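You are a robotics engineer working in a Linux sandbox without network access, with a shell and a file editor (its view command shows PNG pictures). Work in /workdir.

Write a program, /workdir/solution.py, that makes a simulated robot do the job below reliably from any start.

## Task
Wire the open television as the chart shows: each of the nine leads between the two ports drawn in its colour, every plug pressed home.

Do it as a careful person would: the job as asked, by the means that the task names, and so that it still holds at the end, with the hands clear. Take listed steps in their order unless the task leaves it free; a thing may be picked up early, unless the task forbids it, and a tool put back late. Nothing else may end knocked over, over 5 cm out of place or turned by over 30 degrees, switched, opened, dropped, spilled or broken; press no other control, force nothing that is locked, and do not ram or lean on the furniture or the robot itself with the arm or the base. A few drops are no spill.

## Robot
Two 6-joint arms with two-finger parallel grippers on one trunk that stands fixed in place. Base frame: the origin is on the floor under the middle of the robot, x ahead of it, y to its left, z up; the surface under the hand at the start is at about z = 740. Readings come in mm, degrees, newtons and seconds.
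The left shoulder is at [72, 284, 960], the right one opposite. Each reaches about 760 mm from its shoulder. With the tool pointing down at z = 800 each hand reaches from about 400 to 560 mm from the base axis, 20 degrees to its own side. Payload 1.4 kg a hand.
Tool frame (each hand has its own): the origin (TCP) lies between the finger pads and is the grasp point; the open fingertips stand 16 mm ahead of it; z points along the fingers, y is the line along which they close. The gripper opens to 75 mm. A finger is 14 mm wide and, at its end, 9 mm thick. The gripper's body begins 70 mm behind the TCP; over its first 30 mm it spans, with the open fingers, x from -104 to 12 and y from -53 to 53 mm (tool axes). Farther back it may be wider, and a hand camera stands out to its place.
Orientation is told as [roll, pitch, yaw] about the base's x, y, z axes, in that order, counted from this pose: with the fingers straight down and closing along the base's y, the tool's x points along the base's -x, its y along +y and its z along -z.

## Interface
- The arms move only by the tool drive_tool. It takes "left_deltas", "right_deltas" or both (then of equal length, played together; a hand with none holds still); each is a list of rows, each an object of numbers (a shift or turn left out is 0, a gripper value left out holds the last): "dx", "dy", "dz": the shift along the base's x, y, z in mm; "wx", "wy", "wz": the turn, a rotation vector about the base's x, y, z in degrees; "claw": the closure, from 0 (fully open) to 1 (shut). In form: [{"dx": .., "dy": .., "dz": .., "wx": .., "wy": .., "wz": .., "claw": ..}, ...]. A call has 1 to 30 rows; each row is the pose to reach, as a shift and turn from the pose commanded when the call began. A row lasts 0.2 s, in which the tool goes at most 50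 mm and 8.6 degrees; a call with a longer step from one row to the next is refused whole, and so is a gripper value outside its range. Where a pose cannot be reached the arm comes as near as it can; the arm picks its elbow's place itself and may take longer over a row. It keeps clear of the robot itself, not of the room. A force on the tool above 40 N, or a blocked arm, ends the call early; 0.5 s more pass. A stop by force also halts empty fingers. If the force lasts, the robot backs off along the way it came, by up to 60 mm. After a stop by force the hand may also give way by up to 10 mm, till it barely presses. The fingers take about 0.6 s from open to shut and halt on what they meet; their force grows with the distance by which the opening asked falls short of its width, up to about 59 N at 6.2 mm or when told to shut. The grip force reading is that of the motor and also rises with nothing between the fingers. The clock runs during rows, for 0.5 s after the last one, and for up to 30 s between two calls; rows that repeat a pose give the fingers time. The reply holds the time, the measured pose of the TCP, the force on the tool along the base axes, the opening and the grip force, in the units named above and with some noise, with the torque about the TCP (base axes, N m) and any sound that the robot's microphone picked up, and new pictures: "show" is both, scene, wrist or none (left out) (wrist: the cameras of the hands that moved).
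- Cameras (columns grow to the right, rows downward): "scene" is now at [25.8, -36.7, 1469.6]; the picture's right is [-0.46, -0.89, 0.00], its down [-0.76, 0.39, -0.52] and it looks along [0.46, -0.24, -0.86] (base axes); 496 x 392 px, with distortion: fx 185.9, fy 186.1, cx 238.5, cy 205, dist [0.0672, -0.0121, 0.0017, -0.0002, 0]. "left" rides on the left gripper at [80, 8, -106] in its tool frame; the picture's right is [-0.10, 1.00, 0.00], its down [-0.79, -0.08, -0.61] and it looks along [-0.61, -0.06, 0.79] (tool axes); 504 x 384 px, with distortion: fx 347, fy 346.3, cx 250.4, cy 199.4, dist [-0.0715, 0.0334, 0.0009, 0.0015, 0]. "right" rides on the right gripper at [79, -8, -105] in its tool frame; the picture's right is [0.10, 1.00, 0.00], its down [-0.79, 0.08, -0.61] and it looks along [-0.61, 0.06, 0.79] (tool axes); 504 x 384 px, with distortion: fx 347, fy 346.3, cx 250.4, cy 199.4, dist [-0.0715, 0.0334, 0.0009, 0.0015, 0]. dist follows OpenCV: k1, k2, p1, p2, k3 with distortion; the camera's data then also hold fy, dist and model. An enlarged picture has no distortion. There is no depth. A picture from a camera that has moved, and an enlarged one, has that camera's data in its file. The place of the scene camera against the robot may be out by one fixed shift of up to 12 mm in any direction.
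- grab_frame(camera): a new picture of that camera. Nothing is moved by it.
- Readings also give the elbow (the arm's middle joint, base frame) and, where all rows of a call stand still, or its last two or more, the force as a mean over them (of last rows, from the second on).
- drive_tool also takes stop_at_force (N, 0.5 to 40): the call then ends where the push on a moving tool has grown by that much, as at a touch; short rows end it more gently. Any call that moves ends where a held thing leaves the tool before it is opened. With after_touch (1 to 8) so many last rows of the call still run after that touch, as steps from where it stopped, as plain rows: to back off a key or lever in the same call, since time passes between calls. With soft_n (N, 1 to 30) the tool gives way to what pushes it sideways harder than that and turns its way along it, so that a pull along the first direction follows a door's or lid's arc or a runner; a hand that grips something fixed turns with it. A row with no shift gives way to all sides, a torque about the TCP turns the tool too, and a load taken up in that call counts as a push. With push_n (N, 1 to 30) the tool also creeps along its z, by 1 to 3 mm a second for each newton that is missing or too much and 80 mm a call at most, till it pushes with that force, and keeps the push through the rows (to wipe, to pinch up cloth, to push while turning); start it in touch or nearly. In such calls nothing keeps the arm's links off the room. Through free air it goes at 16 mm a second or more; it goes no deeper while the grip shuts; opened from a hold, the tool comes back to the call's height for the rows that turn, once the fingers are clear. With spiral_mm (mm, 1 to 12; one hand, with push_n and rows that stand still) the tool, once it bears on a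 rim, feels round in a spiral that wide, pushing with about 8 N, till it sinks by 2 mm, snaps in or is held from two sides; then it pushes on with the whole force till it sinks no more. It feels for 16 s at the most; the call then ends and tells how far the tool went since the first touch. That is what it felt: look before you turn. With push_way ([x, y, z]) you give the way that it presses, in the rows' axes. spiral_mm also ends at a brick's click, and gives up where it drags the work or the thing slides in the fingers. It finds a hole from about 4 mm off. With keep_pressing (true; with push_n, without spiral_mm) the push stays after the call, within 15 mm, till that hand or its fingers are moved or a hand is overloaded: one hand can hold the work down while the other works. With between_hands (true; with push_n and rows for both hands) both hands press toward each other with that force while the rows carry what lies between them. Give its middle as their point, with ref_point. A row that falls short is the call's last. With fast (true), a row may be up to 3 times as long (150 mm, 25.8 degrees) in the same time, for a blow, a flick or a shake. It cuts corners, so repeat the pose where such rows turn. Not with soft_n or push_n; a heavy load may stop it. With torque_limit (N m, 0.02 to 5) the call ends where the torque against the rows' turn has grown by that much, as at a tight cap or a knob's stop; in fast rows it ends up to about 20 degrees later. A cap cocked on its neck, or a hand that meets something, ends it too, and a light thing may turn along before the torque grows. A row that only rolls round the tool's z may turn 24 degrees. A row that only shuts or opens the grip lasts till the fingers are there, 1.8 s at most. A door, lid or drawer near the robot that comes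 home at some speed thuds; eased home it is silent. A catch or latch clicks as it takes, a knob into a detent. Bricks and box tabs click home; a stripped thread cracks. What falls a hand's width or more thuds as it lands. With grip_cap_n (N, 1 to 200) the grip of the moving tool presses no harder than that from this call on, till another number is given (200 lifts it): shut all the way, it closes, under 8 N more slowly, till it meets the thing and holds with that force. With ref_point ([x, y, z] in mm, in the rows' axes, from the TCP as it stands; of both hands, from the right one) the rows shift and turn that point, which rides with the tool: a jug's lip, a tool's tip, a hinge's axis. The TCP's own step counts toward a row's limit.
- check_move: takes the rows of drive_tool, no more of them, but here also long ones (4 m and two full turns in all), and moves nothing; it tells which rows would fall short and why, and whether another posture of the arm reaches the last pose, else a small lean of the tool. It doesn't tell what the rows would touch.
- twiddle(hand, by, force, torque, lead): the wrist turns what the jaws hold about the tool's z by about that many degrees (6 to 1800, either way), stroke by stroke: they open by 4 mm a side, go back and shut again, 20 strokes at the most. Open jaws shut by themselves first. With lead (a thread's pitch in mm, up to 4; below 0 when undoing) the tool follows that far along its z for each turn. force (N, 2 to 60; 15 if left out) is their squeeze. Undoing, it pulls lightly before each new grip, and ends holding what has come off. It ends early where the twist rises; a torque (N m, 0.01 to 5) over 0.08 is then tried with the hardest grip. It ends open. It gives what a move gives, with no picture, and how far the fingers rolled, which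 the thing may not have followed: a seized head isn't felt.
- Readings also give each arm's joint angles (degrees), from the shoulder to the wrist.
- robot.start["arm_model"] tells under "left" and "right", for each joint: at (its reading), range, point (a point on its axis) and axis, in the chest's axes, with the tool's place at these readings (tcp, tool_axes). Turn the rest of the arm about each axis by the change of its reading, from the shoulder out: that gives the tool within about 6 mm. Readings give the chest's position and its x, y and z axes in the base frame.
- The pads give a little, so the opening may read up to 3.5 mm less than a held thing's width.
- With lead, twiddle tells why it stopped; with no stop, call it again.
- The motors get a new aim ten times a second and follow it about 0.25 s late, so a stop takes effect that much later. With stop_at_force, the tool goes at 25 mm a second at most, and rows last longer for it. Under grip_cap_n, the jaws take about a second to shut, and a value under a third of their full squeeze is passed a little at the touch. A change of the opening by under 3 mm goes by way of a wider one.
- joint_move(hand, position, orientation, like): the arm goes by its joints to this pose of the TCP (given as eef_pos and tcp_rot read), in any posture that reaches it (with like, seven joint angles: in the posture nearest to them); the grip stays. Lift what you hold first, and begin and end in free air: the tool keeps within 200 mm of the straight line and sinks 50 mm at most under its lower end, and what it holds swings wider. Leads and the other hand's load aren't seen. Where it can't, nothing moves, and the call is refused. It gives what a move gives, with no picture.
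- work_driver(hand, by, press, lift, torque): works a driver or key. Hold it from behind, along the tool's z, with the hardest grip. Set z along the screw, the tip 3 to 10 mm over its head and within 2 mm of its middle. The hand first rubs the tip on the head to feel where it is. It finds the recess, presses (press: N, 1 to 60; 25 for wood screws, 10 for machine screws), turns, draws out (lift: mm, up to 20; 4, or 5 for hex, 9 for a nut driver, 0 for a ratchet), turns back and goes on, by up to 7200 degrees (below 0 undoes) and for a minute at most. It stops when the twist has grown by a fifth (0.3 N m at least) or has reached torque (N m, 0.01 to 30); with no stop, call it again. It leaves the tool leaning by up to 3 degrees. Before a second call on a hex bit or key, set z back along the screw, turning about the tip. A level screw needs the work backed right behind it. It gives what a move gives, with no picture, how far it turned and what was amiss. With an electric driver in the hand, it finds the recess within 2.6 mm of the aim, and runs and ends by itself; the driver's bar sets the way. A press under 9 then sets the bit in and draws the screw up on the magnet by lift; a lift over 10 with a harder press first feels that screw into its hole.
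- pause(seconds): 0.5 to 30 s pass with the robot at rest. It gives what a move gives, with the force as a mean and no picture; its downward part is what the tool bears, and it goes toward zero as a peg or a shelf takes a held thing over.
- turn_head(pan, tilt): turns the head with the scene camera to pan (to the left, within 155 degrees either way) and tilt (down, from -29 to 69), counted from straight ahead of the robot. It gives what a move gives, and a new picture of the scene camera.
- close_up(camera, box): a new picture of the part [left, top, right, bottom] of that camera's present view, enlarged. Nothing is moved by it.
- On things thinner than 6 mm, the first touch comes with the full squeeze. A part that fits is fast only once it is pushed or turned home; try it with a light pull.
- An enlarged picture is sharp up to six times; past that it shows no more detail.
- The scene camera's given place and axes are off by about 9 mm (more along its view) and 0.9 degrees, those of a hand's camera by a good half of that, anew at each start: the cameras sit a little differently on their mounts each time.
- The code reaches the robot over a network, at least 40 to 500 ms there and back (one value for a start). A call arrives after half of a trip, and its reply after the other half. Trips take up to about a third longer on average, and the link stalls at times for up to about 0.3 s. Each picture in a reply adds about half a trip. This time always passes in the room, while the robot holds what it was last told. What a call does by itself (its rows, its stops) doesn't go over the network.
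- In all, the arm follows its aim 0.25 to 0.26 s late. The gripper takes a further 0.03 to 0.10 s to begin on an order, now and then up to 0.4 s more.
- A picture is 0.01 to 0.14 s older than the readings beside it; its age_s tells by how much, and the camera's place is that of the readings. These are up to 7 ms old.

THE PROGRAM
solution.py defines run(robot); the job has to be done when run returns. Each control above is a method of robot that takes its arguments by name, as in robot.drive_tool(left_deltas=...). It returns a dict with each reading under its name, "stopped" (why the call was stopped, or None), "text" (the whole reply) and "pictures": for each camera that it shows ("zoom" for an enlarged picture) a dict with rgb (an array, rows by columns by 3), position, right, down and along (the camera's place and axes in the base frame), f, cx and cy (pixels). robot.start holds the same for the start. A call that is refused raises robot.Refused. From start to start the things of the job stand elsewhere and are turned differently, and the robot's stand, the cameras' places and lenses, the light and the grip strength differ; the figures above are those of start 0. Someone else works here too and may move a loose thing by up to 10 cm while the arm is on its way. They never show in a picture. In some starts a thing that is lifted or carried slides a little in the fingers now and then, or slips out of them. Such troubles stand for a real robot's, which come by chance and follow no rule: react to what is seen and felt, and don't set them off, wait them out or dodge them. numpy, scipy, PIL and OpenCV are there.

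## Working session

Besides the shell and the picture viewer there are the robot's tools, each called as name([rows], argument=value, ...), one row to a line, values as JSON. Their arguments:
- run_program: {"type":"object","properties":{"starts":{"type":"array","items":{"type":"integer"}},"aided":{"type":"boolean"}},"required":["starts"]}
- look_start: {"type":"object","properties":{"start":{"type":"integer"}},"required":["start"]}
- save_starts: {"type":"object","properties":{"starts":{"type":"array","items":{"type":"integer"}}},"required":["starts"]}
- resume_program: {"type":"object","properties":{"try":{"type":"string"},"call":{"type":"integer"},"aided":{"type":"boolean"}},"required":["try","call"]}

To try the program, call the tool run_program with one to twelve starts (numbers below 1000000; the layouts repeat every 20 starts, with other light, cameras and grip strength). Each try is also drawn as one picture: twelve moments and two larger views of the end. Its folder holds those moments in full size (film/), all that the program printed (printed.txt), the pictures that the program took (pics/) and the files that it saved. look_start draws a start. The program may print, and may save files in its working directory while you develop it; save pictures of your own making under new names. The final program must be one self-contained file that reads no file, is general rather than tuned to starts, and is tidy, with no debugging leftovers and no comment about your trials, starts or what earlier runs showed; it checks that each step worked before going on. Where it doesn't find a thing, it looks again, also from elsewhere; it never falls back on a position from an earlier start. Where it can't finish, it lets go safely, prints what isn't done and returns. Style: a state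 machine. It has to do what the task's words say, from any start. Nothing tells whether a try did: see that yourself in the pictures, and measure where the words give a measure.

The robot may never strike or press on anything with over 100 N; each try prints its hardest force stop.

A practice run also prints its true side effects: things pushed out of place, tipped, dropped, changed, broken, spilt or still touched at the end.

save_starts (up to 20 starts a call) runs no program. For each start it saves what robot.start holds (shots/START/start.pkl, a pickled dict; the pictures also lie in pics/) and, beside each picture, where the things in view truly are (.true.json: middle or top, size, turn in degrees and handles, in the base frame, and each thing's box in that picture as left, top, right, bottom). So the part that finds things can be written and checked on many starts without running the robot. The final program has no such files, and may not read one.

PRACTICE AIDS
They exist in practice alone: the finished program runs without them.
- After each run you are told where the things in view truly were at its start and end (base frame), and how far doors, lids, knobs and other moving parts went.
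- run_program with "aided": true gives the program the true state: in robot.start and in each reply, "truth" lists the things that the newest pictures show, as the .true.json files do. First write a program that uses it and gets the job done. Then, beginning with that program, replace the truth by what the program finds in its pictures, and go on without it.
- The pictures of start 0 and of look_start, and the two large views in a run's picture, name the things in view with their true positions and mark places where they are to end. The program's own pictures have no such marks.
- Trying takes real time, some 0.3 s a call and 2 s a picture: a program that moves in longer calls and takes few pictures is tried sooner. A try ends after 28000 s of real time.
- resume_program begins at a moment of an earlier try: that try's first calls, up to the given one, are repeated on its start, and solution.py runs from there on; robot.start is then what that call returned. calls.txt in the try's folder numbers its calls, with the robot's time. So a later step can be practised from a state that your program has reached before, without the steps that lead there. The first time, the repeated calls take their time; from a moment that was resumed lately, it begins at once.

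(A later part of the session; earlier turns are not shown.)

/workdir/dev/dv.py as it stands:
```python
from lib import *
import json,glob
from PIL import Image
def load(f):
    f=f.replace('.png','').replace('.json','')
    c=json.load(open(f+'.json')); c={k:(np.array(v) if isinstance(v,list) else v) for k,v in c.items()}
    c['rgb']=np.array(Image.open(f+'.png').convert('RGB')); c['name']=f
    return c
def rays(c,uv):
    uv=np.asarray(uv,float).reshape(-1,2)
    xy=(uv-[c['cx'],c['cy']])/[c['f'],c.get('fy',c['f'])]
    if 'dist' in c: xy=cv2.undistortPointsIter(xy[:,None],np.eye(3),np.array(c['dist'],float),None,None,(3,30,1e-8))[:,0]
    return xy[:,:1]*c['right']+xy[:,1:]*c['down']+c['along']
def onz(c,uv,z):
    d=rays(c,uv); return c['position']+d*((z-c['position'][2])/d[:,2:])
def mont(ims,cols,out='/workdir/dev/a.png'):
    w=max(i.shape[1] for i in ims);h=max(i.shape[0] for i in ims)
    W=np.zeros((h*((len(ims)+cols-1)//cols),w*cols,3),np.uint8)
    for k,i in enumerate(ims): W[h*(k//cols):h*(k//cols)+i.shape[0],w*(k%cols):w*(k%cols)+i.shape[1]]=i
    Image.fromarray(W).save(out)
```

```bash
cd /workdir/dev; cat p4_hand.py p5_arm.py
```

```text
# ---------------------------------------------------------------- the hand and the arm's reach

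DOWN = np.diag([-1.0, 1.0, -1.0])  # the tool's axes with the fingers straight down
SIDES = {"left": 1, "right": -1}
OPENING = 75.0
FINGERTIP = 16.0
FINGER = np.array([  # the corners of a finger as it shows, in the tool frame, y counted from its inner face
    (6.75, 0, 13.2), (6.75, 2.25, 13.2), (7.2, 6.7, -13.7), (7.9, 21.4, -50.6), (-7.3, 0, 13.2), (-44.3, 0, -38.1),
    (-7.3, 2.25, 13.2), (6.4, 23, -60), (6.4, 0, -60), (-60, 0, -60), (-60, 10, -60), (7.2, 0, -13.7),
])
PALM = lattice([-104, 14], [-62, 62], [-100, -60])
HAND_BALLS = np.array([(0, 0, 8, 8), (81, 8, -117, 24), (-3, 48, -42, 20), (-3, -48, -42, 20), (-71, 0, -54, 62)], float)
PLATE_MIDDLE, PLATE_HALF = np.array([50, 0, 830]), np.array([110, 432, 20])
JOINT_LOW = np.array([-148, -88, 13.8, -88, 2, -118.0])
JOINT_HIGH = np.array([173, 118, 175, 88, 178, 118.0])


def finger(side, opening):
    return (FINGER + [0, opening / 2, 0]) * [1, side, 1]


def finger_edges(opening):
    edges = Edges()
    for side in (-1, 1):
        tip, outer, knee, shoulder, back, rear = finger(side, opening)[:6]
        edges.line(outer, knee, (0, side, 0), BLACK, 3, 1.5)
        edges.line(knee, knee + 0.75 * (shoulder - knee), (0, side, 0), BLACK, 4, 3)
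        edges.line(tip, outer, (1, 0, 1), BLACK, 0.55)
        edges.line(back, back + 0.6 * (rear - back), (0, -side, 0), BLACK, 5, 2)
    return edges.done()


def find_mount(pic, tool, opening):
    """The hand camera's pose in the tool frame, from where the open fingers show in its picture."""
    edges = finger_edges(opening)
    shifts = lattice(span(16, 1), span(10, 1), span(17, 1))
    best = shifts[score_shifts(pic, tool, edges, shifts @ tool[:3, :3].T, 1.5).argmax()]
    T, share = fit_edges([pic], edges, tool @ pose(best), leeway((4, 4, 4), (0.4, 0.4, 0.4)), (3, 2, 2), edges[:, :3].mean(0))
    return inv(T) @ pic.T, share


def joints_for(hand, T):
    """The six joint angles that give the tool this pose in the base frame, or None."""
    s, R = SIDES[hand], T[:3, :3]
    wrist = T[:3, 3] - 166.3 * R[:, 2] - 44 * R[:, 0] - [60, 300 * s, 960]
    yaw = heading(wrist)
    z = rz(-yaw) @ R[:, 2]
    pitch, lean = np.degrees(np.arctan2(-z[0], -z[2])), np.degrees(np.arcsin(np.clip(z[1], -1, 1)))
    roll = heading((rx(-lean) @ ry(-pitch) @ rz(-yaw) @ R @ DOWN)[:, 0])
    joint = rz(-yaw) @ wrist + ry(pitch) @ [0, 0, 74] - [20, 0, 0]
    upper, fore = 264, np.hypot(245, 60)
    cosine = (joint @ joint - upper ** 2 - fore ** 2) / (2 * upper * fore)
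    if abs(cosine) > 1:
        return None
    bend = np.arccos(cosine)
    shoulder = np.degrees(np.arctan2(joint[0], joint[2]) - np.arctan2(fore * np.sin(bend), upper + fore * cosine))
    elbow = np.degrees(bend + np.arctan2(60, 245))
    return np.array([-s * yaw, shoulder, elbow, pitch - shoulder - elbow + 180, 90 + s * lean, s * roll])


def joint_margin(hand, T):
    """How many degrees the joint nearest to its end has left at this pose."""
    q = joints_for(hand, T)
    return -90.0 if q is None else float(np.minimum(q - JOINT_LOW, JOINT_HIGH - q).min())


def pose_at(hand, q):
    """The tool's pose in the base frame at these joint angles."""
    s = SIDES[hand]
    yaw, pitch = rz(-s * q[0]), ry(q[1] + q[2] + q[3] - 180)
    R = yaw @ pitch @ rx(s * (q[4] - 90)) @ rz(s * q[5]) @ DOWN
    wrist = [20, 0, 0] + ry(q[1]) @ ([0, 0, 264] + ry(q[2]) @ [-60, 0, 245]) - pitch @ [0, 0, 74]
    return pose(yaw @ wrist + [60, 300 * s, 960] + 166.3 * R[:, 2] + 44 * R[:, 0], R)


def clearance(hand, T):
    """How far the hand keeps from the robot's own base plate and from the foot of its arm."""
    centres = apply(T, HAND_BALLS[:, :3] * [1, SIDES[hand], 1])
    plate = norm(np.maximum(abs(centres - PLATE_MIDDLE) - PLATE_HALF, 0))
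    foot = np.hypot(np.maximum(norm(abs(centres[:, :2] - [60, 0]) - [0, 300]) - 58, 0), np.maximum(centres[:, 2] - 1000, 0))
    return float((np.minimum(plate, foot) - HAND_BALLS[:, 3]).min())


def limbs(hand, T):
    """Balls (place and radius) that cover the hand and the arm at this pose in the base frame, all but the fingertips."""
    s, q = SIDES[hand], joints_for(hand, T)
    balls = [np.c_[apply(T, HAND_BALLS[1:, :3] * [1, s, 1]), HAND_BALLS[1:, 3]]]
    if q is not None:
        frame = pose([60, 300 * s, 960], rz(-s * q[0]))
        elbow = [20, 0, 0] + ry(q[1]) @ [0, 0, 264]
        joint = elbow + ry(q[1] + q[2]) @ [-60, 0, 245]
        chain = [*apply(frame, [[20, 0, 0], elbow, joint]), apply(T, [-44, 0, -166]), apply(T, [-44, 0, -100])]
        balls += [np.c_[np.linspace(a, b, int(norm(b - a) / 45) + 2), np.full(int(norm(b - a) / 45) + 2, 48)] for a, b in zip(chain, chain[1:])]
    return np.vstack(balls)


def apart(left, right):
    """How far the two arms keep from each other at these poses in the base frame."""
    a, b = limbs("left", left), limbs("right", right)
    return float((norm(a[:, None, :3] - b[:, :3]) - a[:, None, 3] - b[:, 3]).min())


# ---------------------------------------------------------------- moving and looking

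DEAD_BAND = np.array([0.25, -0.45, 0.45, -0.35, 0.32, 0.32])  # how far friction holds each joint off its aim
STIFFNESS = np.array([1.4, 1.4, 1.4, 0.175, 0.175, 0.175])  # of the joints, in N m a degree
SHAKE = np.array([2.6, -2.3, 2.0, -1.7, 1.4, -1.1, 0.8, -0.5, 0.2, 0])


class Setback(Exception):
    """A step that didn't work."""


def box_round(pic, points, most=6.0):
    """The part of a picture, in its proportions, that holds these points."""
    uv = pic.project(points)
    low, high = uv.min(0), uv.max(0)
    half = pic.size / 2 * np.clip(((high - low) / pic.size).max(), 1 / most, 1)
    centre = np.clip((low + high) / 2, half, pic.size - half)
    return np.r_[centre - half, centre + half]


class Rig:
    """The robot, its latest readings, and the pose of its base in the set's frame."""

    def __init__(self, robot):
        self.robot, self.reply, self.base = robot, robot.start, np.eye(4)
        self.camera = Picture(self.reply["pictures"]["scene"])
        self.left, self.right = Arm(self, "left"), Arm(self, "right")
        self.pops = 0

    def call(self, control, **arguments):
        reply = getattr(self.robot, control)(**arguments)
        if "clock" in reply:
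            self.reply = reply
        self.pops += heard(reply["text"], "pop")
        return reply

    def picture(self, camera, box=None):
        """A new picture, enlarged if a box is given, with its camera as the robot reads it."""
        if box is None:
            return Picture(self.call("grab_frame", camera=camera)["pictures"][camera])
        return Picture(self.call("close_up", camera=camera, box=[int(round(v)) for v in box])["pictures"]["zoom"])

    def turn_head(self, pan, tilt):
        self.call("turn_head", pan=pan, tilt=tilt)
        self.camera = self.picture("scene")

    def look(self, points=None):
        """A picture of the head's camera in the set's frame, enlarged round the points if any are given."""
        pic = self.picture("scene", None if points is None else box_round(self.camera, apply(inv(self.base), points)))
        pic.T = self.base @ pic.T
        return pic

    def tracks(self, goals, pace):
        """For each arm the rows that lead through its poses, in step with the other's and so many mm long at most."""
        ways = {arm: [arm.aim, *map(arm.as_read, poses)] for arm, poses in goals.items()}
        tracks = {arm: [] for arm in goals}
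        for legs in zip(*([arm.between(a, b) for a, b in zip(way, way[1:])] for arm, way in ways.items())):
            steps = [inv(leg(k)) @ leg(k + 0.1) for leg in legs for k in np.arange(10) / 10]
            count = int(10 * max(max(norm(T[:3, 3]) / pace, norm(turn_of(T[:3, :3])) / 7.5) for T in steps)) + 1
            for arm, leg in zip(goals, legs):
                tracks[arm] += [leg(k / count) for k in range(1, count + 1)]
        return tracks

    def follow(self, tracks, opening=None, **options):
        """Commands one row for each pose, given as the arm reads it. Gives the text of the replies."""
        text = ""
        for first in range(0, max(map(len, tracks.values())), 30):
            deltas = {}
            for arm, track in tracks.items():
                batch = track[first:first + 30]
                steps = [np.r_[T[:3, 3] - arm.aim[:3, 3], turn_of(T[:3, :3] @ arm.aim[:3, :3].T)] for T in batch]
                rows = [dict(zip(("dx", "dy", "dz", "wx", "wy", "wz"), map(float, step))) for step in steps]
                if opening is not None:
                    rows[0]["claw"] = 1 - float(opening) / OPENING
                deltas[f"{arm.name}_deltas"] = rows
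            reply = self.call("drive_tool", **deltas, **options)
            text += reply["text"]
            for arm, track in tracks.items():
                arm.aim = arm.read() if reply["stopped"] else track[:first + 30][-1]
                log("  drive", arm, len(rows), options, reply)
            if reply["stopped"]:
                raise Setback(f"the move was stopped ({reply['stopped']})")
        return text

    def move(self, goals, pace=40.0):
        return self.follow(self.tracks(goals, pace))


def heard(text, sound):
    return any(sound in line for line in text.split("\n") if "heard" in line)


class Arm:
    """One arm. Its poses are in the set's frame: the readings, corrected by what its camera saw last."""

    def __init__(self, rig, name):
        self.rig, self.name = rig, name
        self.shift, self.tilt = np.zeros(3), np.eye(3)
        self.aim = self.read()
        self.held = None  # the pose of the plug between the fingers, in the tool frame
        self.camera = Picture(rig.reply["pictures"][name])
        self.told_mount = inv(self.read()) @ self.camera.T
        self.mount, self.mount_share = find_mount(self.camera, self.read(), self.get("grip_width"))

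    def get(self, reading):
        return np.array(self.rig.reply[f"{self.name}_{reading}"], float)

    def read(self):
        return pose(self.get("eef_pos"), Rotation.from_euler("xyz", self.get("tcp_rot"), degrees=True).as_matrix() @ DOWN)

    def corrected(self, read):
        return self.rig.base @ pose(read[:3, 3] + self.shift, self.tilt @ read[:3, :3])

    def as_read(self, T):
        T = inv(self.rig.base) @ T
        return pose(T[:3, 3] - self.shift, self.tilt.T @ T[:3, :3])

    def tool(self):
        return self.corrected(self.read())

    def plug(self):
        return self.tool() @ self.held

    def look(self, points=None):
        """A picture of the hand's camera, enlarged round the points if any are given, with the hand masked."""
        self.camera.T = self.tool() @ self.mount
        pic = self.rig.picture(self.name, None if points is None else box_round(self.camera, points))
        tool = self.corrected(pic.T @ inv(self.told_mount))
        pic.T = tool @ self.mount
        for side in (-1, 1):
            pic.hide(apply(tool, finger(side, self.get("grip_width"))), int(pic.f[0] / 170))
        pic.hide(apply(tool, PALM))
        return pic

    def correct(self, motion):
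        """Takes it that the tool's true pose is this motion of the one believed so far."""
        true, read = inv(self.rig.base) @ motion @ self.tool(), self.read()
        self.shift, self.tilt = true[:3, 3] - read[:3, 3], true[:3, :3] @ read[:3, :3].T

    def sight_set(self, near=False):
        """Corrects the readings by a picture of the set; `near` if they were so corrected close by. Tells whether it fitted."""
        pic = self.look()
        if self.held is not None:
            pic.hide(apply(self.plug(), plug_parts(18)[0]), 2)
        for reach in (0, 20, 70, 130) if near else (20, 70, 130):
            T, share = locate_set(pic, np.eye(4), reach, leeway((20, 20, 15), (4, 4, 5)))
            log("sight", self.name, reach, show(inv(self.tool()) @ inv(T) @ self.tool()), round(share, 2))
            if share > 0.55:
                self.correct(inv(T))
                return True
        return False

    def room(self, T):
        """How well the arm reaches a pose: below zero it is too near a joint's end or the robot's own body."""
        T = self.as_read(T)
        return min(joint_margin(self.name, T) - 4, (clearance(self.name, T) - 10) / 2)

    def eased(self, T):
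        """The pose, leant away from the arm's foot or toward it as little as it takes to be within reach."""
        out = unit((T[:3, 3] - apply(self.rig.base, [60, 300 * SIDES[self.name], 0])) * [1, 1, 0])
        leant = [pose(T[:3, 3], turn(a * np.cross(out, UP)) @ T[:3, :3]) for a in sorted(range(-30, 61, 5), key=abs)]
        return max(leant, key=lambda T: min(self.room(T), 3))

    def pressing(self, T, point, force):
        """The aim with which a point of the tool, resting at the pose T, presses straight down with a force."""
        q = joints_for(self.name, self.as_read(T))
        if q is None:
            return lifted(T, -2 * force)
        drops = [apply(self.corrected(pose_at(self.name, q + d)), point)[2] - apply(T, point)[2] for d in 0.01 * np.eye(6)]
        return self.corrected(pose_at(self.name, q - np.degrees(drops) * force / 10 / STIFFNESS))

    def follow(self, track, opening=None, **options):
        return self.rig.follow({self: track}, opening, **options)

    def between(self, start, goal):
        """The way from one pose as read to another with all joints turning evenly, as a function of 0 to 1."""
        a, b = joints_for(self.name, start), joints_for(self.name, goal)
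        if a is None or b is None:
            return lambda k: blend(start, goal, k)
        return lambda k: pose_at(self.name, (1 - k) * a + k * b)

    def track(self, goals, pace):
        return self.rig.tracks({self: goals}, pace)[self]

    def move(self, *goals, pace=40.0, **options):
        return self.follow(self.track(goals, pace), **options)

    def shaken(self, read, strength):
        q = joints_for(self.name, read)
        return read if q is None else pose_at(self.name, q + strength * DEAD_BAND)

    def shake_to(self, goal, pace=20.0, **options):
        """Goes to a pose and works the joints' friction off by a dying shake."""
        track = self.track([goal], pace)
        return self.follow(track + [self.shaken(track[-1], s) for s in SHAKE], **options)

    def settle(self, goal, tolerance=1.0, tries=3, pace=20.0, **options):
        """Goes to a pose in free air, and learns by how much the arm hangs off its aim there."""
        for _ in range(tries):
            self.shake_to(goal, pace, **options)
            miss = self.read()[:3, 3] - self.aim[:3, 3]
            self.aim = pose(miss * (1 if norm(miss) > 2.5 else 0.5)) @ self.aim
            spin = turn_of(self.read()[:3, :3] @ self.aim[:3, :3].T)
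            self.aim[:3, :3] = turn(spin * (1 if norm(spin) > 1 else 0.5)) @ self.aim[:3, :3]
            if norm(miss) < tolerance:
                break

    def wiggle(self, poses):
        """Goes slowly through the poses, shaking the joints so that their friction doesn't lead the tool astray."""
        track = [self.as_read(T) for T in poses]
        return self.follow([self.shaken(T, (-1) ** k) for k, T in enumerate(track)] + track[-1:])

    def grip(self, opening):
        self.follow([self.aim], opening)
        return float(self.get("grip_width"))
```

```bash
cd /workdir/dev; cat p6_work.py p7_job.py p8_dbg.py e31.py mk.sh lg.sh
```

```text
# ---------------------------------------------------------------- handling plugs
# The right hand holds a plug by its tongue, across the fingers; the left holds it by its body, along them.

PAD = np.array([0.0, 0.0, 12.5])  # where between the fingers a plug is held
GRIP_POINT = np.array([0.0, 0.0, -18.0])  # where on a plug the left hand holds it
REAR = np.array([0.0, 0.0, -PLUG_LENGTH])
TIP_CORNERS = lattice([-7.3, 7.3], [0], [FINGERTIP])
SPOT = np.array([70.0, -72.0, CHASSIS[4]])  # a free place on the chassis, where a plug is stood on its tip
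ARCH = [(53, 197, 15), (75, 182, 15), (112, 150, 15), (138, 105, 20)]  # distance, height and rise of the cable's held end
PRESS = 14.0


def held_at(angle, grip=PAD):
    """A plug's pose in the left hand. At an angle of 0 it points along the fingers; above 0, toward the camera's side."""
    return pose(grip, ry(angle)) @ pose(-GRIP_POINT)


def angle_of(held):
    return np.degrees(np.arctan2(held[0, 2], held[2, 2]))


def upright(held, socket, height):
    """The tool's pose that holds the plug straight down with its tip so high over a socket."""
    return pose(mouth(socket) + height * UP, DOWN) @ inv(held)


def round_plug(plug, reach):
    return apply(plug, lattice([0], [-reach - 13, reach + 13], [-PLUG_LENGTH - reach, reach]))


def turned(plug, about, rolls=(0,), tilts=(0,), twists=(0,)):
    """The plug's pose, turned about one of its points and its x, y and z axes in each of these ways."""
    return [plug @ nudge(np.r_[0, 0, 0, spin], about) for spin in lattice(rolls, tilts, twists)]


def ray_to(pic, plug):
    """The direction in which the picture's camera sees a plug, in the plug's axes."""
    return unit(BODY - apply(inv(plug), pic.eye))


def land(arm, goal, point, tolerance):
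    """Lowers the tool to a pose, anew if the joints' friction has led a point of it aside by more than the tolerance."""
    for again in (True, True, False):
        arm.shake_to(goal, 4)
        miss = (apply(arm.tool(), point) - apply(goal, point)) * [1, 1, 0]
        log("   land", apply(arm.tool(), point) - apply(goal, point))
        if not again or (abs(miss[:2]) < tolerance).all():
            return
        arm.aim = pose(0.4 * miss @ arm.rig.base[:3, :3]) @ arm.aim
        arm.move(lifted(goal, 4))


def tongue_grasp(arm, plug):
    """The tool's pose for taking a lying plug by its tongue, with the fingertips on the floor."""
    def leant(lean):
        T = plug_pose(apply(plug, [0, 0, 0.3]), heading(plug[:3, 2]), lean) @ pose(-PAD)
        return lifted(T, plug[2, 3] - PLUG_THICKNESS / 2 - apply(T, TIP_CORNERS)[:, 2].min())

    return max(map(leant, range(0, -30, -5)), key=lambda T: min(arm.room(T), arm.room(lifted(T, 50)), 2))


def pick_up(arm, lead, plug):
    """Takes a lying plug by its tongue. Gives the pose in which it lay."""
    grasp = tongue_grasp(arm, plug)
    arm.move(arm.eased(lifted(grasp, 120)), lifted(grasp, 50), opening=60)
    for reach, levels, height in ((30, (-8, 0, 8), 18), (6, (0,), 9), (3, (0,), None)):
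        pic = arm.look(round_plug(plug, reach))
        shifts = lattice(span(reach, 1.5), span(reach, 1.5), levels)
        plug, share = fit_plug([pic], lead, turned(plug, BODY, rolls=span(6, 6)), shifts, leeway((10, 10, 10), (3, 3, 3)))
        dbg_keep(arm, pic, "lying", lead, plug, share)
        if share < 0.4:
            raise Setback("its plug isn't where it was seen")
        plug = plug_pose(plug[:3, 3], heading(plug[:3, 2]), -90)
        grasp = tongue_grasp(arm, plug)
        if height:
            arm.settle(lifted(grasp, height), 1.2, 2, opening=lead.width + 5)
    land(arm, lifted(grasp, -2), PAD, 1.0)
    if abs(arm.grip(0) - (lead.width - 4.2)) > 1.5:
        raise Setback("the fingers missed its tongue")
    held = inv(arm.tool()) @ plug
    log("picked", held[:3, 3], angle_of(held))
    arm.held = pose([held[0, 3], 0, 12.0], ry(angle_of(held)))
    return plug


def trailing(arm, other, yaw, distance, height, rise):
    """The tool's pose that holds its plug this far and high from a point, with the cable rising toward that point."""
    return plug_pose(other + rz(yaw) @ [distance, 0, height], yaw, rise - 90) @ pose(-REAR) @ inv(arm.held)


def lift_lead(arm, yaw, other):
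    """Lifts a lead that lies along a heading without dragging it, till its other plug hangs free."""
    way = [trailing(arm, other, yaw, distance, height, 0) for distance, height in ((205, 60), (175, 120), (120, 185), (70, 235), (60, 275))]
    arm.move(*map(arm.eased, [lifted(arm.tool(), 20), *way]), pace=25)


def over_spot(arm, distance, height, rise):
    return max((trailing(arm, SPOT, yaw, distance, height, rise) for yaw in range(-90, -40, 5)), key=lambda T: min(arm.room(T), 2))


def stand_plug(arm, lead):
    """Lowers the hanging plug onto the spot and bends the cable aside in an arch, so that it stands on its tip."""
    arm.move(arm.eased(over_spot(arm, 53, 250, 15)), pace=25)
    arm.sight_set()
    measure_held(arm, lead, [view_held(arm)], 2, span(40, 8), 1.0)
    arm.settle(over_spot(arm, 53, 225, 15), 2, 2)
    arm.move(*[over_spot(arm, *step) for step in ARCH], pace=10)


def close_in(arm, lead, plug, angle, floor=None):
    """Comes at a plug from behind, looking at it on the way, and takes it by its body. Its tip may stand on a floor."""
    for distance, reach, wide in ((50, 24, 20), (22, 5, 8), (8, 3, 0), (0, 3, 0)):
        goal = backed(plug @ inv(held_at(angle)), distance)
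        arm.settle(goal, 1.5 if distance else 1.0, 2, 20 if distance else 5, opening=lead.width + 24)
        pic = arm.look(round_plug(plug, reach))
        shifts = lattice(span(reach, reach / 13), span(reach, reach / 13), [0])
        if floor is None:
            shifts = shifts @ pic.T[:3, :3].T
        guesses = turned(plug, np.zeros(3), span(wide / 2, 10), span(wide, 9), span(wide, 20))
        found, share = fit_plug([pic], lead, guesses, shifts, leeway((6, 6, 6), (4, 6, 6), ray_to(pic, plug), 1.0))
        if floor is not None:
            ray = found[:3, 3] - pic.eye
            found = pose(ray * (floor + 0.3 - found[2, 3]) / ray[2]) @ found
        dbg_keep(arm, pic, "close", lead, found, share, plug)
        plug = found
    held = inv(arm.tool()) @ plug
    if abs(arm.grip(0) - (lead.width - 1.4)) > 1.2:
        raise Setback("the fingers missed its plug")
    arm.held = held_at(angle_of(held), apply(held, GRIP_POINT) * [1, 0, 1])


def view_held(arm):
    """An enlarged picture of the held plug, in the tool frame."""
    pic = arm.look(round_plug(arm.plug(), 8))
    pic.T = arm.mount
    return pic


def measure_held(arm, lead, pics, slide, angles, depth):
    """Fits the held plug to pictures in the tool frame; it may have slid and turned by so much. Gives how well it fits."""
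    ray = ray_to(pics[0], arm.held)
    across = arm.held[:3, :3] @ unit(np.cross(ray, [0, 1, 0]))
    shifts = np.array([a * across + [0, b, 0] for a in span(slide, 0.25) for b in span(1.5, 0.5)])
    spread = leeway((2, 1, 2), (0.7, 3, 0.7), ray, depth)
    held, share = fit_plug(pics, lead, turned(arm.held, apply(inv(arm.held), PAD), tilts=angles), shifts, spread)
    dbg_keep(arm, pics[-1], "held", lead, held, share, arm.held)
    if share > 0.35:
        arm.held = held
    return share


def sight_mouth(arm, lead, socket):
    """Corrects the readings and the held plug's pose by an enlarged picture of the plug over its slot."""
    pic = arm.look(np.vstack([mouth(socket) + lattice([-7, 7], [-13, 13], [0]), round_plug(arm.plug(), 3)]))
    in_hand = copy.deepcopy(pic)
    in_hand.T = arm.mount
    measure_held(arm, lead, [in_hand], 2.5, [0], 0.0)
    for part in plug_parts(lead.width):
        pic.hide(apply(arm.plug(), part), 5)
    edges, ray = slot_edges(SOCKETS[[socket]], 0.5), unit(mouth(socket) - pic.eye)
    shifts = lattice(span(5, 0.25), span(5, 0.25), [0]) @ pic.T[:3, :3].T
    shifts -= np.outer(shifts @ ray, ray)
    start = pose(shifts[score_shifts(pic, np.eye(4), edges, shifts, 6, 1.0).argmax()])
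    T, share = fit_edges([pic], edges, start, leeway((3, 3, 3), (0, 0, 0), ray), (8, 5, 4), mouth(socket), floor=0.1)
    dbg_keep(arm, pic, "slot", lead, T, share, arm.plug(), socket)
    if share > 0.5:
        arm.correct(inv(T))
    return share > 0.5


def room_at(arm, held, socket):
    """How well an arm that holds a plug like this can work at a socket."""
    seated = upright(held, socket, -TONGUE)
    return min(map(arm.room, [upright(held, socket, 18), seated, arm.pressing(seated, held[:3, 3], PRESS)]))


def best_angle(arm, socket, liked):
    """The angle to hold a plug at for a socket, with some play to both sides."""
    def worth(angle):
        return min(3, *(room_at(arm, held_at(angle + play), socket) for play in (-5, 5))) - abs(angle - liked) / 15

    return max(range(0, 46, 3), key=worth)


def press(arm, forces, resting):
    """Presses the held plug straight down from the pose in which it rests. Tells whether it snapped in."""
    poses = [arm.pressing(lifted(resting, -min(force / 2, TONGUE)), arm.held[:3, 3], force) for force in forces]
    text = arm.move(*poses)
    log("   press", forces[-1], arm.plug()[2, 3], heard(text, "snap"))
    return heard(text, "snap")


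def plug_in(arm, lead, socket):
    """Brings the held plug from over a socket home into it."""
    depth = 1.0
    for _ in range(7):
        arm.settle(upright(arm.held, socket, 4), 0.8, 2)
        if not sight_mouth(arm, lead, socket):
            arm.settle(upright(arm.held, socket, 10), 2, 1)
            arm.sight_set(near=True)
            continue
        land(arm, upright(arm.held, socket, -depth), arm.held[:3, 3], (0.9, 0.6))
        resting = arm.corrected(arm.aim)
        press(arm, [1, 2, 3, 3], resting)
        touched = arm.plug()[2, 3]
        if press(arm, [5, 7, 9, 11, PRESS, PRESS, PRESS], resting):
            return
        if arm.plug()[2, 3] < touched - 2 and press(arm, [17, 20, 22, 22, 22], resting):
            return
        press(arm, [8, 3, 2], resting)
        ray = unit(arm.plug()[:3, 3] - (arm.tool() @ arm.mount)[:3, 3])
        arm.held = inv(arm.tool()) @ pose(np.clip(-touched / ray[2], -5, 5) * ray) @ arm.plug()
        log("   MISS touched", touched, "now", arm.plug()[:3, 3] - mouth(socket))
        dbg_look(arm, "miss", lead, socket)
        arm.move(upright(arm.held, socket, 5), pace=10)
        depth = 0.6
    raise Setback("its plug didn't go in")


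def let_go(arm, lead):
    """Takes the load off a seated plug, opens the fingers and draws them back."""
    arm.wiggle([blend(arm.corrected(arm.aim), lifted(arm.tool(), -1), k) for k in (0.4, 0.7, 1, 1, 1)])
    arm.grip(lead.width + 16)
    arm.held, clear = None, backed(arm.tool(), 25)
    arm.move(clear, arm.eased(lifted(clear, 60)), pace=20)


def meeting(left, right, lead):
    """The pose of the lead's second plug at which the right hand waits with it and hands it over."""
    first, taken = upright(left.held, lead.sockets[0], 0), held_at(best_angle(left, lead.sockets[1], 25))

    def plug_at(yaw, tilt, roll):
        return pose(mouth(lead.sockets[0]) + rz(yaw) @ [100, 0, 80], rz(yaw) @ rx(roll) @ ry(tilt) @ DOWN)

    def worth(choice):
        giving, taking = plug_at(*choice) @ inv(right.held), plug_at(*choice) @ inv(taken)
        gap = apart(left.as_read(first), right.as_read(giving)) / 3
        room = min(left.room(taking), left.room(backed(taking, 45)), right.room(giving), gap, 6)
        return room - abs(choice - [-60, -25, 0]) @ [0.025, 0.05, 0.1]

    choice = max(lattice([-90, -75, -60, -45, -30], [-15, -25, -35, -45, -55], [-45, -30, -15, 0, 15]), key=worth)
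    log("meeting", choice, worth(choice), angle_of(taken))
    return plug_at(*choice)


# ---------------------------------------------------------------- the job

PARKED = {"left": pose([100, 580, 1000], DOWN), "right": pose([100, -600, 1000], DOWN)}
TRAY_MIDDLE, TRAY_REACH = np.array([110, -330, TRAY_Z + 5]), 290


class Job:
    """The state machine. Each state is a method that gives the next one."""

    def __init__(self, robot):
        self.rig = Rig(robot)
        self.left, self.right = self.rig.left, self.rig.right
        self.leads, self.lead, self.plugs, self.meeting = [], None, None, None

    def run(self):
        state = self.survey
        while state is not None:
            log("STATE", state.__name__, self.lead and self.lead.colour, self.rig.reply["clock"])
            try:
                state = state()
            except Setback as setback:
                log("SETBACK", state.__name__, setback)
                dbg_over(self.rig)
                state = self.recover

    def park(self, arm):
        arm.move(arm.corrected(PARKED[arm.name]))

    def stand_by(self):
        self.left.move(self.left.eased(pose([40, 150, 180], DOWN)))

    def survey(self):
        rig = self.rig
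        self.left.move(pose([300, 250, 1000], DOWN))
        rig.move({arm: [PARKED[arm.name]] for arm in (self.left, self.right)})
        rig.turn_head(0, 60)
        rig.base = inv(find_set(rig.camera)[0])
        chart = find_chart(rig.look())
        pairs = read_chart(rig.look(apply(chart, SET_CORNERS * 1.2)), chart)
        self.leads = [Lead(colour, sockets) for colour, sockets in pairs.items()]
        self.leads.sort(key=lambda lead: -mouth(lead.sockets[0]) @ [0.7, 1, 0])
        dbg_choose(self)
        self.stand_by()
        return self.choose

    def choose(self):
        waiting = [lead for lead in self.leads if len(lead.seated) < 2 and lead.setbacks < 1]
        self.lead = waiting[0] if waiting else None
        return self.find if waiting else self.finish

    def find(self):
        self.park(self.right)
        pic = self.rig.look(TRAY_MIDDLE + lattice([-200, 220], [-230, 230], [0]))
        pic.hide(SET_CORNERS)
        score, plugs = find_lead(pic, self.lead, TRAY_MIDDLE, TRAY_REACH)
        log("found", round(score, 2), [plug[:3, 3] for plug in plugs])
        if score < 1.0:
            raise Setback("it isn't to be seen")
        self.plugs = sorted(plugs, key=lambda plug: -plug[0, 3])
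        return self.pick

    def pick(self):
        arm, (far, near) = self.right, self.plugs
        arm.move(arm.eased(pose([100, -150, 180], DOWN)), arm.eased(pose([80, -70, 140], DOWN)), opening=70)
        arm.sight_set()
        length = far[:3, 3] - near[:3, 3]
        plug = pick_up(arm, self.lead, plug_pose(far[:3, 3], heading(length), -90))
        lift_lead(arm, heading(length), plug[:3, 3] - length)
        return self.stand

    def stand(self):
        stand_plug(self.right, self.lead)
        dbg_truth(self.rig, self.lead, "standing")
        return self.take

    def take(self):
        arm, lead = self.left, self.lead
        plug, angle = plug_pose(SPOT - [6, 0, 0], -90, -10), best_angle(arm, lead.sockets[0], 15)
        log("angle", angle)
        arm.move(arm.eased(plug_pose(SPOT + [-10, 40, 130], -90, -10)), backed(plug @ inv(held_at(angle)), 55), opening=50)
        arm.sight_set()
        close_in(arm, lead, plug, angle, SPOT[2])
        return self.carry

    def carry(self):
        left, right, lead = self.left, self.right, self.lead
        views = [view_held(left)]
        self.rig.move({arm: [lifted(arm.tool(), 30)] for arm in (left, right)}, 15)
        views.append(view_held(left))
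        measure_held(left, lead, views, 7, span(24, 4), 1.0)
        if room_at(left, left.held, lead.sockets[0]) < -2:
            raise Setback("its plug sits badly in the hand")
        self.meeting = meeting(left, right, lead)
        starts = {arm: lifted(arm.tool(), 45) for arm in (left, right)}
        ends = {left: upright(left.held, lead.sockets[0], 25), right: self.meeting @ inv(right.held)}
        highs = {left: lifted(ends[left], 30), right: lifted(ends[right], 15)}
        self.rig.move({arm: [*(arm.eased(blend(starts[arm], highs[arm], k)) for k in (0, 0.5, 1)), ends[arm]] for arm in ends}, 20)
        return self.insert

    def insert(self):
        arm, lead = self.left, self.lead
        socket = lead.sockets[len(lead.seated)]
        views = [view_held(arm)]
        for height in (17, 10):
            arm.settle(upright(arm.held, socket, height), 2, 1)
            arm.sight_set(near=height < 15)
        views.append(view_held(arm))
        measure_held(arm, lead, views, 5, span(8, 4), 0.5)
        plug_in(arm, lead, socket)
        lead.seated.append(socket)
        log("SEATED", lead.colour, socket)
        let_go(arm, lead)
        if len(lead.seated) == 1:
            return self.hand_over
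        self.stand_by()
        dbg_over(self.rig)
        return self.choose

    def hand_over(self):
        left, right, lead = self.left, self.right, self.lead
        angle = best_angle(left, lead.sockets[1], 25)
        left.move(left.eased(backed(self.meeting @ inv(held_at(angle)), 90)), opening=60)
        left.sight_set()
        right.sight_set()
        close_in(left, lead, right.plug(), angle)
        measure_held(left, lead, [view_held(left)], 3, span(4, 4), 0.5)
        right.grip(40)
        right.held = None
        right.move(backed(right.tool(), 30), right.eased(backed(right.tool(), 90)), pace=15)
        right.move(right.eased(pose([100, -220, 180], DOWN)))
        end = upright(left.held, lead.sockets[1], 25)
        left.move(*[left.eased(blend(left.tool(), lifted(end, 45), k)) for k in (0.5, 1)], end, pace=20)
        return self.insert

    def recover(self):
        self.lead.setbacks += 1
        for arm in (self.left, self.right):
            arm.grip(self.lead.width + 16)
            arm.held = None
            arm.move(arm.eased(lifted(backed(arm.tool(), 25), 100)), pace=20)
        self.stand_by()
        return self.choose

    def finish(self):
        self.park(self.right)
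        self.park(self.left)
        dbg_over(self.rig)
        print([(lead.colour, len(lead.seated)) for lead in self.leads])


def run(robot):
    Job(robot).run()
_call=Rig.call
def call(self,control,**k):
    _N[0]+=1;r=_call(self,control,**k)
    if 'truth' in r: _TRUTH[0]=r['truth']
    return r
Rig.call=call
def ONLY(seed):
    sets=[('pink','blue'),('brown','purple'),('white','yellow'),('red','orange'),('blue','green'),('brown','white')]
    return sets[seed%6]
#!/bin/bash
cd /workdir/dev; cat p[0-8]_*.py "$@" > ../solution.py; python -c "import ast;ast.parse(open('../solution.py').read())"
#!/bin/bash
# lg.sh run pattern maxchars starts...
r=$1;p=$2;m=$3;shift 3
for s in "$@"; do echo "== $s"; grep -E "$p" /workdir/runs/${r}_start$s/log.txt | sed 's/array//g;s/np.float64//g;s/np.True_/T/g;s/moved None //;s/true None//' | sed -E 's/([0-9]\.[0-9]{2})[0-9]+/\1/g; s/\[ +/[/g; s/ +\]/]/g' | tr -s ' ' | cut -c1-${W:-130} | tr '\n' ';' | cut -c1-$m; echo; done
```

look_start(start=1)

```text
clock: 0.0
left_eef_pos: [303.7, 299.1, 1026.8]
left_tcp_rot: [0.3, -0.1, -0.5]
left_force: [-0.4, 0.2, -0.7]
left_torque: [0.02, 0.0, -0.02]
left_grip_width: 74.9
left_grip_force: 0.2
left_joint angles: [0.4, 4.1, 0.0, 89.6, 86.2, 90.3, -0.1]
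left_elbow: [99.4, 300.2, 1223.3]
right_eef_pos: [306.1, -301.4, 1026.5]
right_tcp_rot: [-0.2, 0.0, 0.0]
right_force: [-0.2, -0.1, -0.2]
right_torque: [0.07, 0.02, -0.04]
right_grip_width: 75.0
right_grip_force: 0.0
right_joint angles: [-0.2, 4.7, 0.0, 89.1, 86.2, 90.2, -0.2]
right_elbow: [100.1, -300.4, 1225.0]
chest position: [-0.0, 0.1, 960.0]
chest axes: [[1.0, 0.0, 0.0], [0.0, 1.0, 0.0], [0.0, 0.0, 1.0]]
head pan, tilt: [23.6, 52.2]
pictures: runs/043_start1/pics/000_scene.png, runs/043_start1/pics/000_right.png, runs/043_start1/pics/000_left.png
```

look_start(start=10)

```text
clock: 0.0
left_eef_pos: [331.2, 270.1, 967.8]
left_tcp_rot: [0.3, 0.7, -0.1]
left_force: [-0.2, -0.2, -0.4]
left_torque: [-0.03, 0.01, 0.03]
left_grip_width: 74.9
left_grip_force: 0.1
left_joint angles: [5.6, 10.5, 0.0, 96.0, 74.3, 90.2, 5.5]
left_elbow: [128.9, 290.7, 1218.1]
right_eef_pos: [305.5, -301.5, 968.0]
right_tcp_rot: [-0.2, 0.0, 0.1]
right_force: [0.6, 1.6, -0.8]
right_torque: [0.01, -0.01, -0.01]
right_grip_width: 74.9
right_grip_force: 0.1
right_joint angles: [-0.1, 3.8, 0.0, 103.3, 72.8, 90.2, -0.3]
right_elbow: [98.7, -301.1, 1224.6]
chest position: [0.0, -0.0, 959.8]
chest axes: [[1.0, 0.0, 0.0], [0.0, 1.0, 0.0], [0.0, 0.0, 1.0]]
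head pan, tilt: [24.8, 61.2]
pictures: runs/044_start10/pics/000_scene.png, runs/044_start10/pics/000_right.png, runs/044_start10/pics/000_left.png
```

View /workdir/runs/043_start1/pics/000_scene.png

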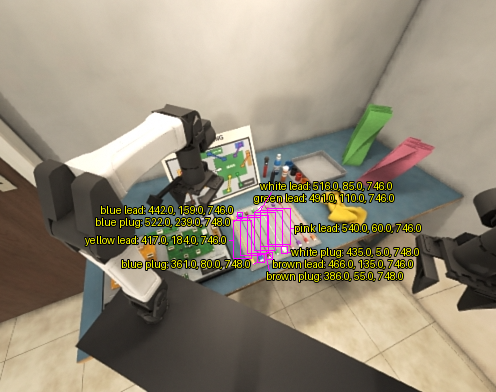

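View /workdir/runs/044_start10/pics/000_scene.png

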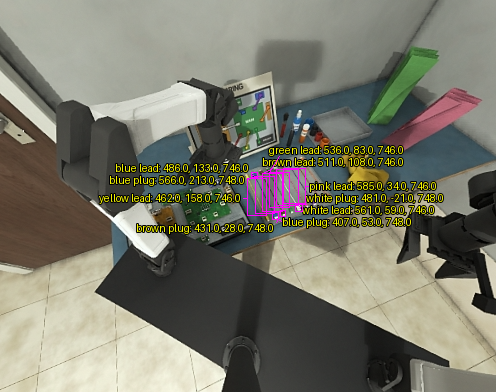

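```bash
cd /workdir; ls; ls runs | head -80; ls shots; ls runs/042_start13; ls dev
```

```text
dev
pics
runs
shots
solution.py
start0
002_start1
003_start0
004_start0
005_start0
006_start0
007_start0
008_start0
009_start0
010_start0
011_start0
012_start0
013_start0
014_start0
015_start0
016_start0
017_start0
018_start0
018_start2
018_start3
019_start0
020_start11
021_start11
022_start11
023_start11
024_start11
025_start0
026_start0
027_start0
028_start0
028_start11
028_start12
028_start13
028_start14
028_start17
028_start2
028_start3
028_start4
028_start5
028_start7
028_start9
029_start0
029_start11
029_start12
029_start13
029_start2
029_start3
029_start4
029_start5
029_start7
029_start9
030_start0
030_start11
030_start12
030_start2
030_start3
030_start9
031_start2
032_start0
032_start2
033_start2
034_start2
035_start0
035_start11
035_start2
035_start3
035_start4
035_start5
035_start7
035_start9
036_start0
036_start11
036_start9
037_start0
037_start11
037_start9
038_start0
038_start11
038_start19
039_start0
039_start11
0
1
10
11
12
13
14
15
16
17
18
19
2
3
4
5
6
7
8
9
calls.txt
film
film.png
k0013lying.pkl
k0015lying.pkl
k0017lying.pkl
k0023held.pkl
k0029close.pkl
k0031close.pkl
k0033close.pkl
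k0036close.pkl
k0040held.pkl
k0047held.pkl
k0050held.pkl
k0050slot.pkl
k0066close.pkl
k0069close.pkl
k0071close.pkl
k0073close.pkl
k0075held.pkl
k0085held.pkl
k0088held.pkl
k0088slot.pkl
k0102lying.pkl
k0104lying.pkl
k0106lying.pkl
k0114held.pkl
k0121close.pkl
k0123close.pkl
k0125close.pkl
k0127close.pkl
k0131held.pkl
k0138held.pkl
k0140held.pkl
k0140slot.pkl
k0154close.pkl
k0156close.pkl
k0158close.pkl
k0160close.pkl
k0162held.pkl
k0172held.pkl
k0175held.pkl
k0175slot.pkl
log.txt
pics
printed.txt
solution.py
a.png
all.py
b.png
ba0.pkl
ba0.py
ba1.pkl
ba1.py
boxes.py
boxes.txt
cal.pkl
dm.py
dv.py
e1.py
e10.py
e11.py
e12.py
e13.py
e14.py
e15.py
e16.py
e17.py
e18.py
e19.py
e2.py
e20.py
e21.py
e22.py
e22lib.py
e23.py
e24.py
e25.py
e26.py
e27.py
e28.py
e29.py
e3.py
e30.py
e31.py
e4.py
e5.py
e6.py
e7.py
e8.py
e9.py
ecommon.py
elas.py
etools.py
ev.py
fing.py
fing2.py
fitrect.py
hd.py
held.py
held2.py
hplan.py
kin0.py
lay.py
layouts.pkl
lg.sh
lib.py
m.py
m0.png
m12.png
m18.png
m6.png
mk.sh
mont.py
np3.py
old1
old2
old3
old_p3.py
ortho.py
ov.py
p0_dbg.py
p1_geom.py
p2_tv.py
p3_plug.py
p4_hand.py
p5_arm.py
p6_work.py
p7_job.py
p8_dbg.py
pd.py
plate.pkl
plate.py
plate2.py
plot.py
reach.py
reach2.py
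reg.pkl
reg.py
sets040.pkl
sh.py
shape.py
t.py
t1.py
t2.py
t3.py
t4.py
v.sh
zv.py
```

```bash
cd /workdir/dev; cat lay.py | head -40; python - <<'E'
import pickle,numpy as np
np.set_printoptions(precision=1,suppress=True,linewidth=200)
for f in ('layouts.pkl','sets040.pkl'):
    d=pickle.load(open(f,'rb'));print(f,type(d))
    for k,v in (d.items() if isinstance(d,dict) else enumerate(d)):
        v=np.array(v) if not isinstance(v,dict) else v
        if hasattr(v,'shape') and v.shape==(4,4): print(k,v[:3,3],np.degrees(np.arctan2(v[1,0],v[0,0])).round(1))
        else: print(k,v)
E
cat lib.py | head -30
```

```text
from dv import *
PORT={'pink':((223.5,252.5),(172.5,294)),'blue':((224,132),(175,59)),'purple':((224,-53),(175,-7)),'white':((129,180),(129,101)),'orange':((158.5,-86),(108.5,-38)),'brown':((0,296),(73,294)),'red':((0,176),(73,101)),'yellow':((-4,83),(73,53.5)),'green':((0,0),(73,5.5))}
def layout(s):
    th=[t for c in ('scene','left','right') for t in json.load(open(f'/workdir/shots/{s}/pics/000_{c}.true.json'))['things']]
    y=np.array([t['centre'] for t in th if t['name']=='yellow lead'][0]);p=np.array([t['centre'] for t in th if t['name']=='pink lead'][0])
    a=np.degrees(np.arctan2(*(y-p)[1::-1]))-90
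    return a,y
def ports(s):
    a,y=layout(s)
    o=y+rz(a)@[256-388,-20+165,0];R=rz(a+1.3)
    return {k:[(o+R@[*q,0])*[1,1,0]+[0,0,780] for q in v] for k,v in PORT.items()},a+1.3
if __name__=='__main__':
  for s in range(20):
    P,a=ports(s)
    print(s,round(a),' '.join(f"{k}{i}=({P[k][i][0]:.0f},{P[k][i][1]:.0f})" for k,i in (('brown',0),('brown',1),('red',0),('yellow',0),('green',0),('pink',0),('purple',0),('orange',0))))
layouts.pkl <class 'dict'>
0 [[[   1.    -0.1    0.   265.7]
  [   0.1    1.     0.   -32.8]
  [   0.     0.     1.   789. ]
  [   0.     0.     0.     1. ]]

 [[   1.    -0.     0.   388. ]
  [   0.     1.     0.  -165. ]
  [   0.     0.     1.   746. ]
  [   0.     0.     0.     1. ]]]
1 [[[  0.7  -0.7   0.  243.2]
  [  0.7   0.7   0.  259.6]
  [  0.    0.    1.  789. ]
  [  0.    0.    0.    1. ]]

 [[  0.7  -0.7   0.  417. ]
  [  0.7   0.7   0.  184. ]
  [  0.    0.    1.  746. ]
  [  0.    0.    0.    1. ]]]
2 [[[   1.    -0.1    0.   332.6]
  [   0.1    1.     0.   -36.5]
  [   0.     0.     1.   789. ]
  [   0.     0.     0.     1. ]]

 [[   1.     0.1    0.   391. ]
  [  -0.1    1.     0.  -218. ]
  [   0.     0.     1.   746. ]
  [   0.     0.     0.     1. ]]]
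3 [[[   1.     0.     0.   259.4]
  [  -0.     1.     0.    24.4]
  [   0.     0.     1.   789. ]
  [   0.     0.     0.     1. ]]

 [[   1.    -0.1    0.   382. ]
  [   0.1    1.     0.  -165. ]
  [   0.     0.     1.   746. ]
  [   0.     0.     0.     1. ]]]
4 [[[   1.    -0.     0.   236.1]
  [   0.     1.     0.   -53. ]
  [   0.     0.     1.   789. ]
  [   0.     0.     0.     1. ]]

 [[   1.     0.     0.   350. ]
  [  -0.     1.     0.  -215. ]
  [   0.     0.     1.   746. ]
  [   0.     0.     0.     1. ]]]
5 [[[   1.    -0.1    0.   284.6]
  [   0.1    1.     0.    -4.8]
  [   0.     0.     1.   789. ]
  [   0.     0.     0.     1. ]]

 [[   1.     0.1    0.   407. ]
  [  -0.1    1.     0.  -176. ]
  [   0.     0.     1.   746. ]
  [   0.     0.     0.     1. ]]]
6 [[[  0.7  -0.7   0.  199.1]
  [  0.7   0.7   0.  325.3]
  [  0.    0.    1.  789. ]
  [  0.    0.    0.    1. ]]

 [[  0.7  -0.7   0.  356. ]
  [  0.7   0.7   0.  264. ]
  [  0.    0.    1.  746. ]
  [  0.    0.    0.    1. ]]]
7 [[[   1.    -0.1    0.   243. ]
  [   0.1    1.     0.   -68.9]
  [   0.     0.     1.   789. ]
  [   0.     0.     0.     1. ]]

 [[   1.     0.     0.   346. ]
  [  -0.     1.     0.  -215. ]
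  [   0.     0.     1.   746. ]
  [   0.     0.     0.     1. ]]]
8 [[[  0.7  -0.7   0.  262.8]
  [  0.7   0.7   0.  269.5]
  [  0.    0.    1.  789. ]
  [  0.    0.    0.    1. ]]

 [[  0.7  -0.7   0.  453. ]
  [  0.7   0.7   0.  223. ]
  [  0.    0.    1.  746. ]
  [  0.    0.    0.    1. ]]]
9 [[[   1.     0.     0.   208.4]
  [  -0.     1.     0.   -35. ]
  [   0.     0.     1.   789. ]
  [   0.     0.     0.     1. ]]

 [[   1.    -0.     0.   338. ]
  [   0.     1.     0.  -165. ]
  [   0.     0.     1.   746. ]
  [   0.     0.     0.     1. ]]]
10 [[[  0.6  -0.8   0.  245.4]
  [  0.8   0.6   0.  215.9]
  [  0.    0.    1.  789. ]
  [  0.    0.    0.    1. ]]

 [[  0.7  -0.7   0.  462. ]
  [  0.7   0.7   0.  158. ]
  [  0.    0.    1.  746. ]
  [  0.    0.    0.    1. ]]]
11 [[[   1.     0.     0.   298.2]
  [  -0.     1.     0.   -44.7]
  [   0.     0.     1.   789. ]
  [   0.     0.     0.     1. ]]

 [[   1.     0.1    0.   401. ]
  [  -0.1    1.     0.  -225. ]
  [   0.     0.     1.   746. ]
  [   0.     0.     0.     1. ]]]
12 [[[   1.     0.     0.   282.2]
  [  -0.     1.     0.    23.4]
  [   0.     0.     1.   789. ]
  [   0.     0.     0.     1. ]]

 [[   1.     0.1    0.   393. ]
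  [  -0.1    1.     0.  -123. ]
  [   0.     0.     1.   746. ]
  [   0.     0.     0.     1. ]]]
13 [[[   1.     0.1    0.   204.9]
  [  -0.1    1.     0.    -5.6]
  [   0.     0.     1.   789. ]
  [   0.     0.     0.     1. ]]

 [[   1.    -0.     0.   340. ]
  [   0.     1.     0.  -167. ]
  [   0.     0.     1.   746. ]
  [   0.     0.     0.     1. ]]]
14 [[[   1.    -0.1    0.   239.7]
  [   0.1    1.     0.    11.9]
  [   0.     0.     1.   789. ]
  [   0.     0.     0.     1. ]]

 [[   1.    -0.     0.   336. ]
  [   0.     1.     0.  -171. ]
  [   0.     0.     1.   746. ]
  [   0.     0.     0.     1. ]]]
15 [[[  0.7  -0.7   0.  295.2]
  [  0.7   0.7   0.  292.5]
  [  0.    0.    1.  789. ]
  [  0.    0.    0.    1. ]]

 [[  0.6  -0.8   0.  456. ]
  [  0.8   0.6   0.  228. ]
  [  0.    0.    1.  746. ]
  [  0.    0.    0.    1. ]]]
16 [[[  0.8  -0.6   0.  176.5]
  [  0.6   0.8   0.  278.2]
  [  0.    0.    1.  789. ]
  [  0.    0.    0.    1. ]]

 [[  0.7  -0.7   0.  448. ]
  [  0.7   0.7   0.  197. ]
  [  0.    0.    1.  746. ]
  [  0.    0.    0.    1. ]]]
17 [[[   1.    -0.1    0.   248.3]
  [   0.1    1.     0.     0.1]
  [   0.     0.     1.   789. ]
  [   0.     0.     0.     1. ]]

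 [[   1.    -0.     0.   334. ]
  [   0.     1.     0.  -169. ]
  [   0.     0.     1.   746. ]
  [   0.     0.     0.     1. ]]]
18 [[[   1.    -0.1    0.   248.1]
  [   0.1    1.     0.    36.9]
  [   0.     0.     1.   789. ]
  [   0.     0.     0.     1. ]]

 [[   1.     0.1    0.   347. ]
  [  -0.1    1.     0.  -130. ]
  [   0.     0.     1.   746. ]
  [   0.     0.     0.     1. ]]]
19 [[[   1.    -0.     0.   235.8]
  [   0.     1.     0.    66.9]
  [   0.     0.     1.   789. ]
  [   0.     0.     0.     1. ]]

 [[   1.    -0.     0.   338. ]
  [   0.     1.     0.  -115. ]
  [   0.     0.     1.   746. ]
  [   0.     0.     0.     1. ]]]
sets040.pkl <class 'dict'>
22 [318.6 -27.4 795.2] 4.5
23 [279.4  40.3 792.8] -1.3
24 [226.9 -64.4 801.5] 0.4
25 [291.1  19.7 790.2] 7.7
27 [246.2 -50.7 792.8] 9.1
29 [212.6 -19.2 788.1] 1.8
32 [300.4  29.5 788.9] 1.4
33 [213.7  14.9 783.1] -8.3
21 [232.3 258.1 791.8] 45.8
26 [177.2 311.2 782.7] 45.5
import numpy as np, cv2, time, pickle
from scipy.spatial.transform import Rotation as Rot
np.set_printoptions(precision=2,suppress=True,linewidth=170)
R0=np.diag([-1.,1,-1])
SIDE={'left':1,'right':-1}
def rot(axis,deg):
    a=np.array(axis,float); return Rot.from_rotvec(a/np.linalg.norm(a)*np.radians(deg)).as_matrix()
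def rx(d): return rot([1,0,0],d)
def ry(d): return rot([0,1,0],d)
def rz(d): return rot([0,0,1],d)
def rvec(R): return np.degrees(Rot.from_matrix(R).as_rotvec())
def rpy2R(r): return Rot.from_euler('xyz',r,degrees=True).as_matrix()@R0
def R2rpy(R): return Rot.from_matrix(R@R0.T).as_euler('xyz',degrees=True)
def fk(hand,q):
    s=SIDE[hand]
    R=rz(-s*q[0]); p=np.array([60,300.*s,960])+R@[20,0,0]
    R=R@ry(q[1]); p=p+R@[0,0,264]
    R=R@ry(q[3]-90); p=p+R@[245,0,60]
    R=R@ry(q[4]-90); p=p+R@[0,0,-74]
    R=R@rx(s*(q[5]-90))@rz(s*q[6]); p=p+R@[-44,0,-166.3]
    return p,R@R0
LO=np.array([-148,-88,0,2,-88,2,-118.]);HI=np.array([173,118,0,175,88,178,118.])
def ik(hand,p,R):
    s=SIDE[hand]
    W=np.array(p)-166.3*R[:,2]-44*R[:,0]-[60,300*s,960]
    yaw=np.degrees(np.arctan2(W[1],W[0]))
    B=rz(-yaw); z=B@R[:,2]; W=B@W
    pitch=np.degrees(np.arctan2(-z[0],-z[2]))
    side=np.degrees(np.arcsin(np.clip(z[1],-1,1)))
    M=rx(-side)@ry(-pitch)@B@R@R0
```

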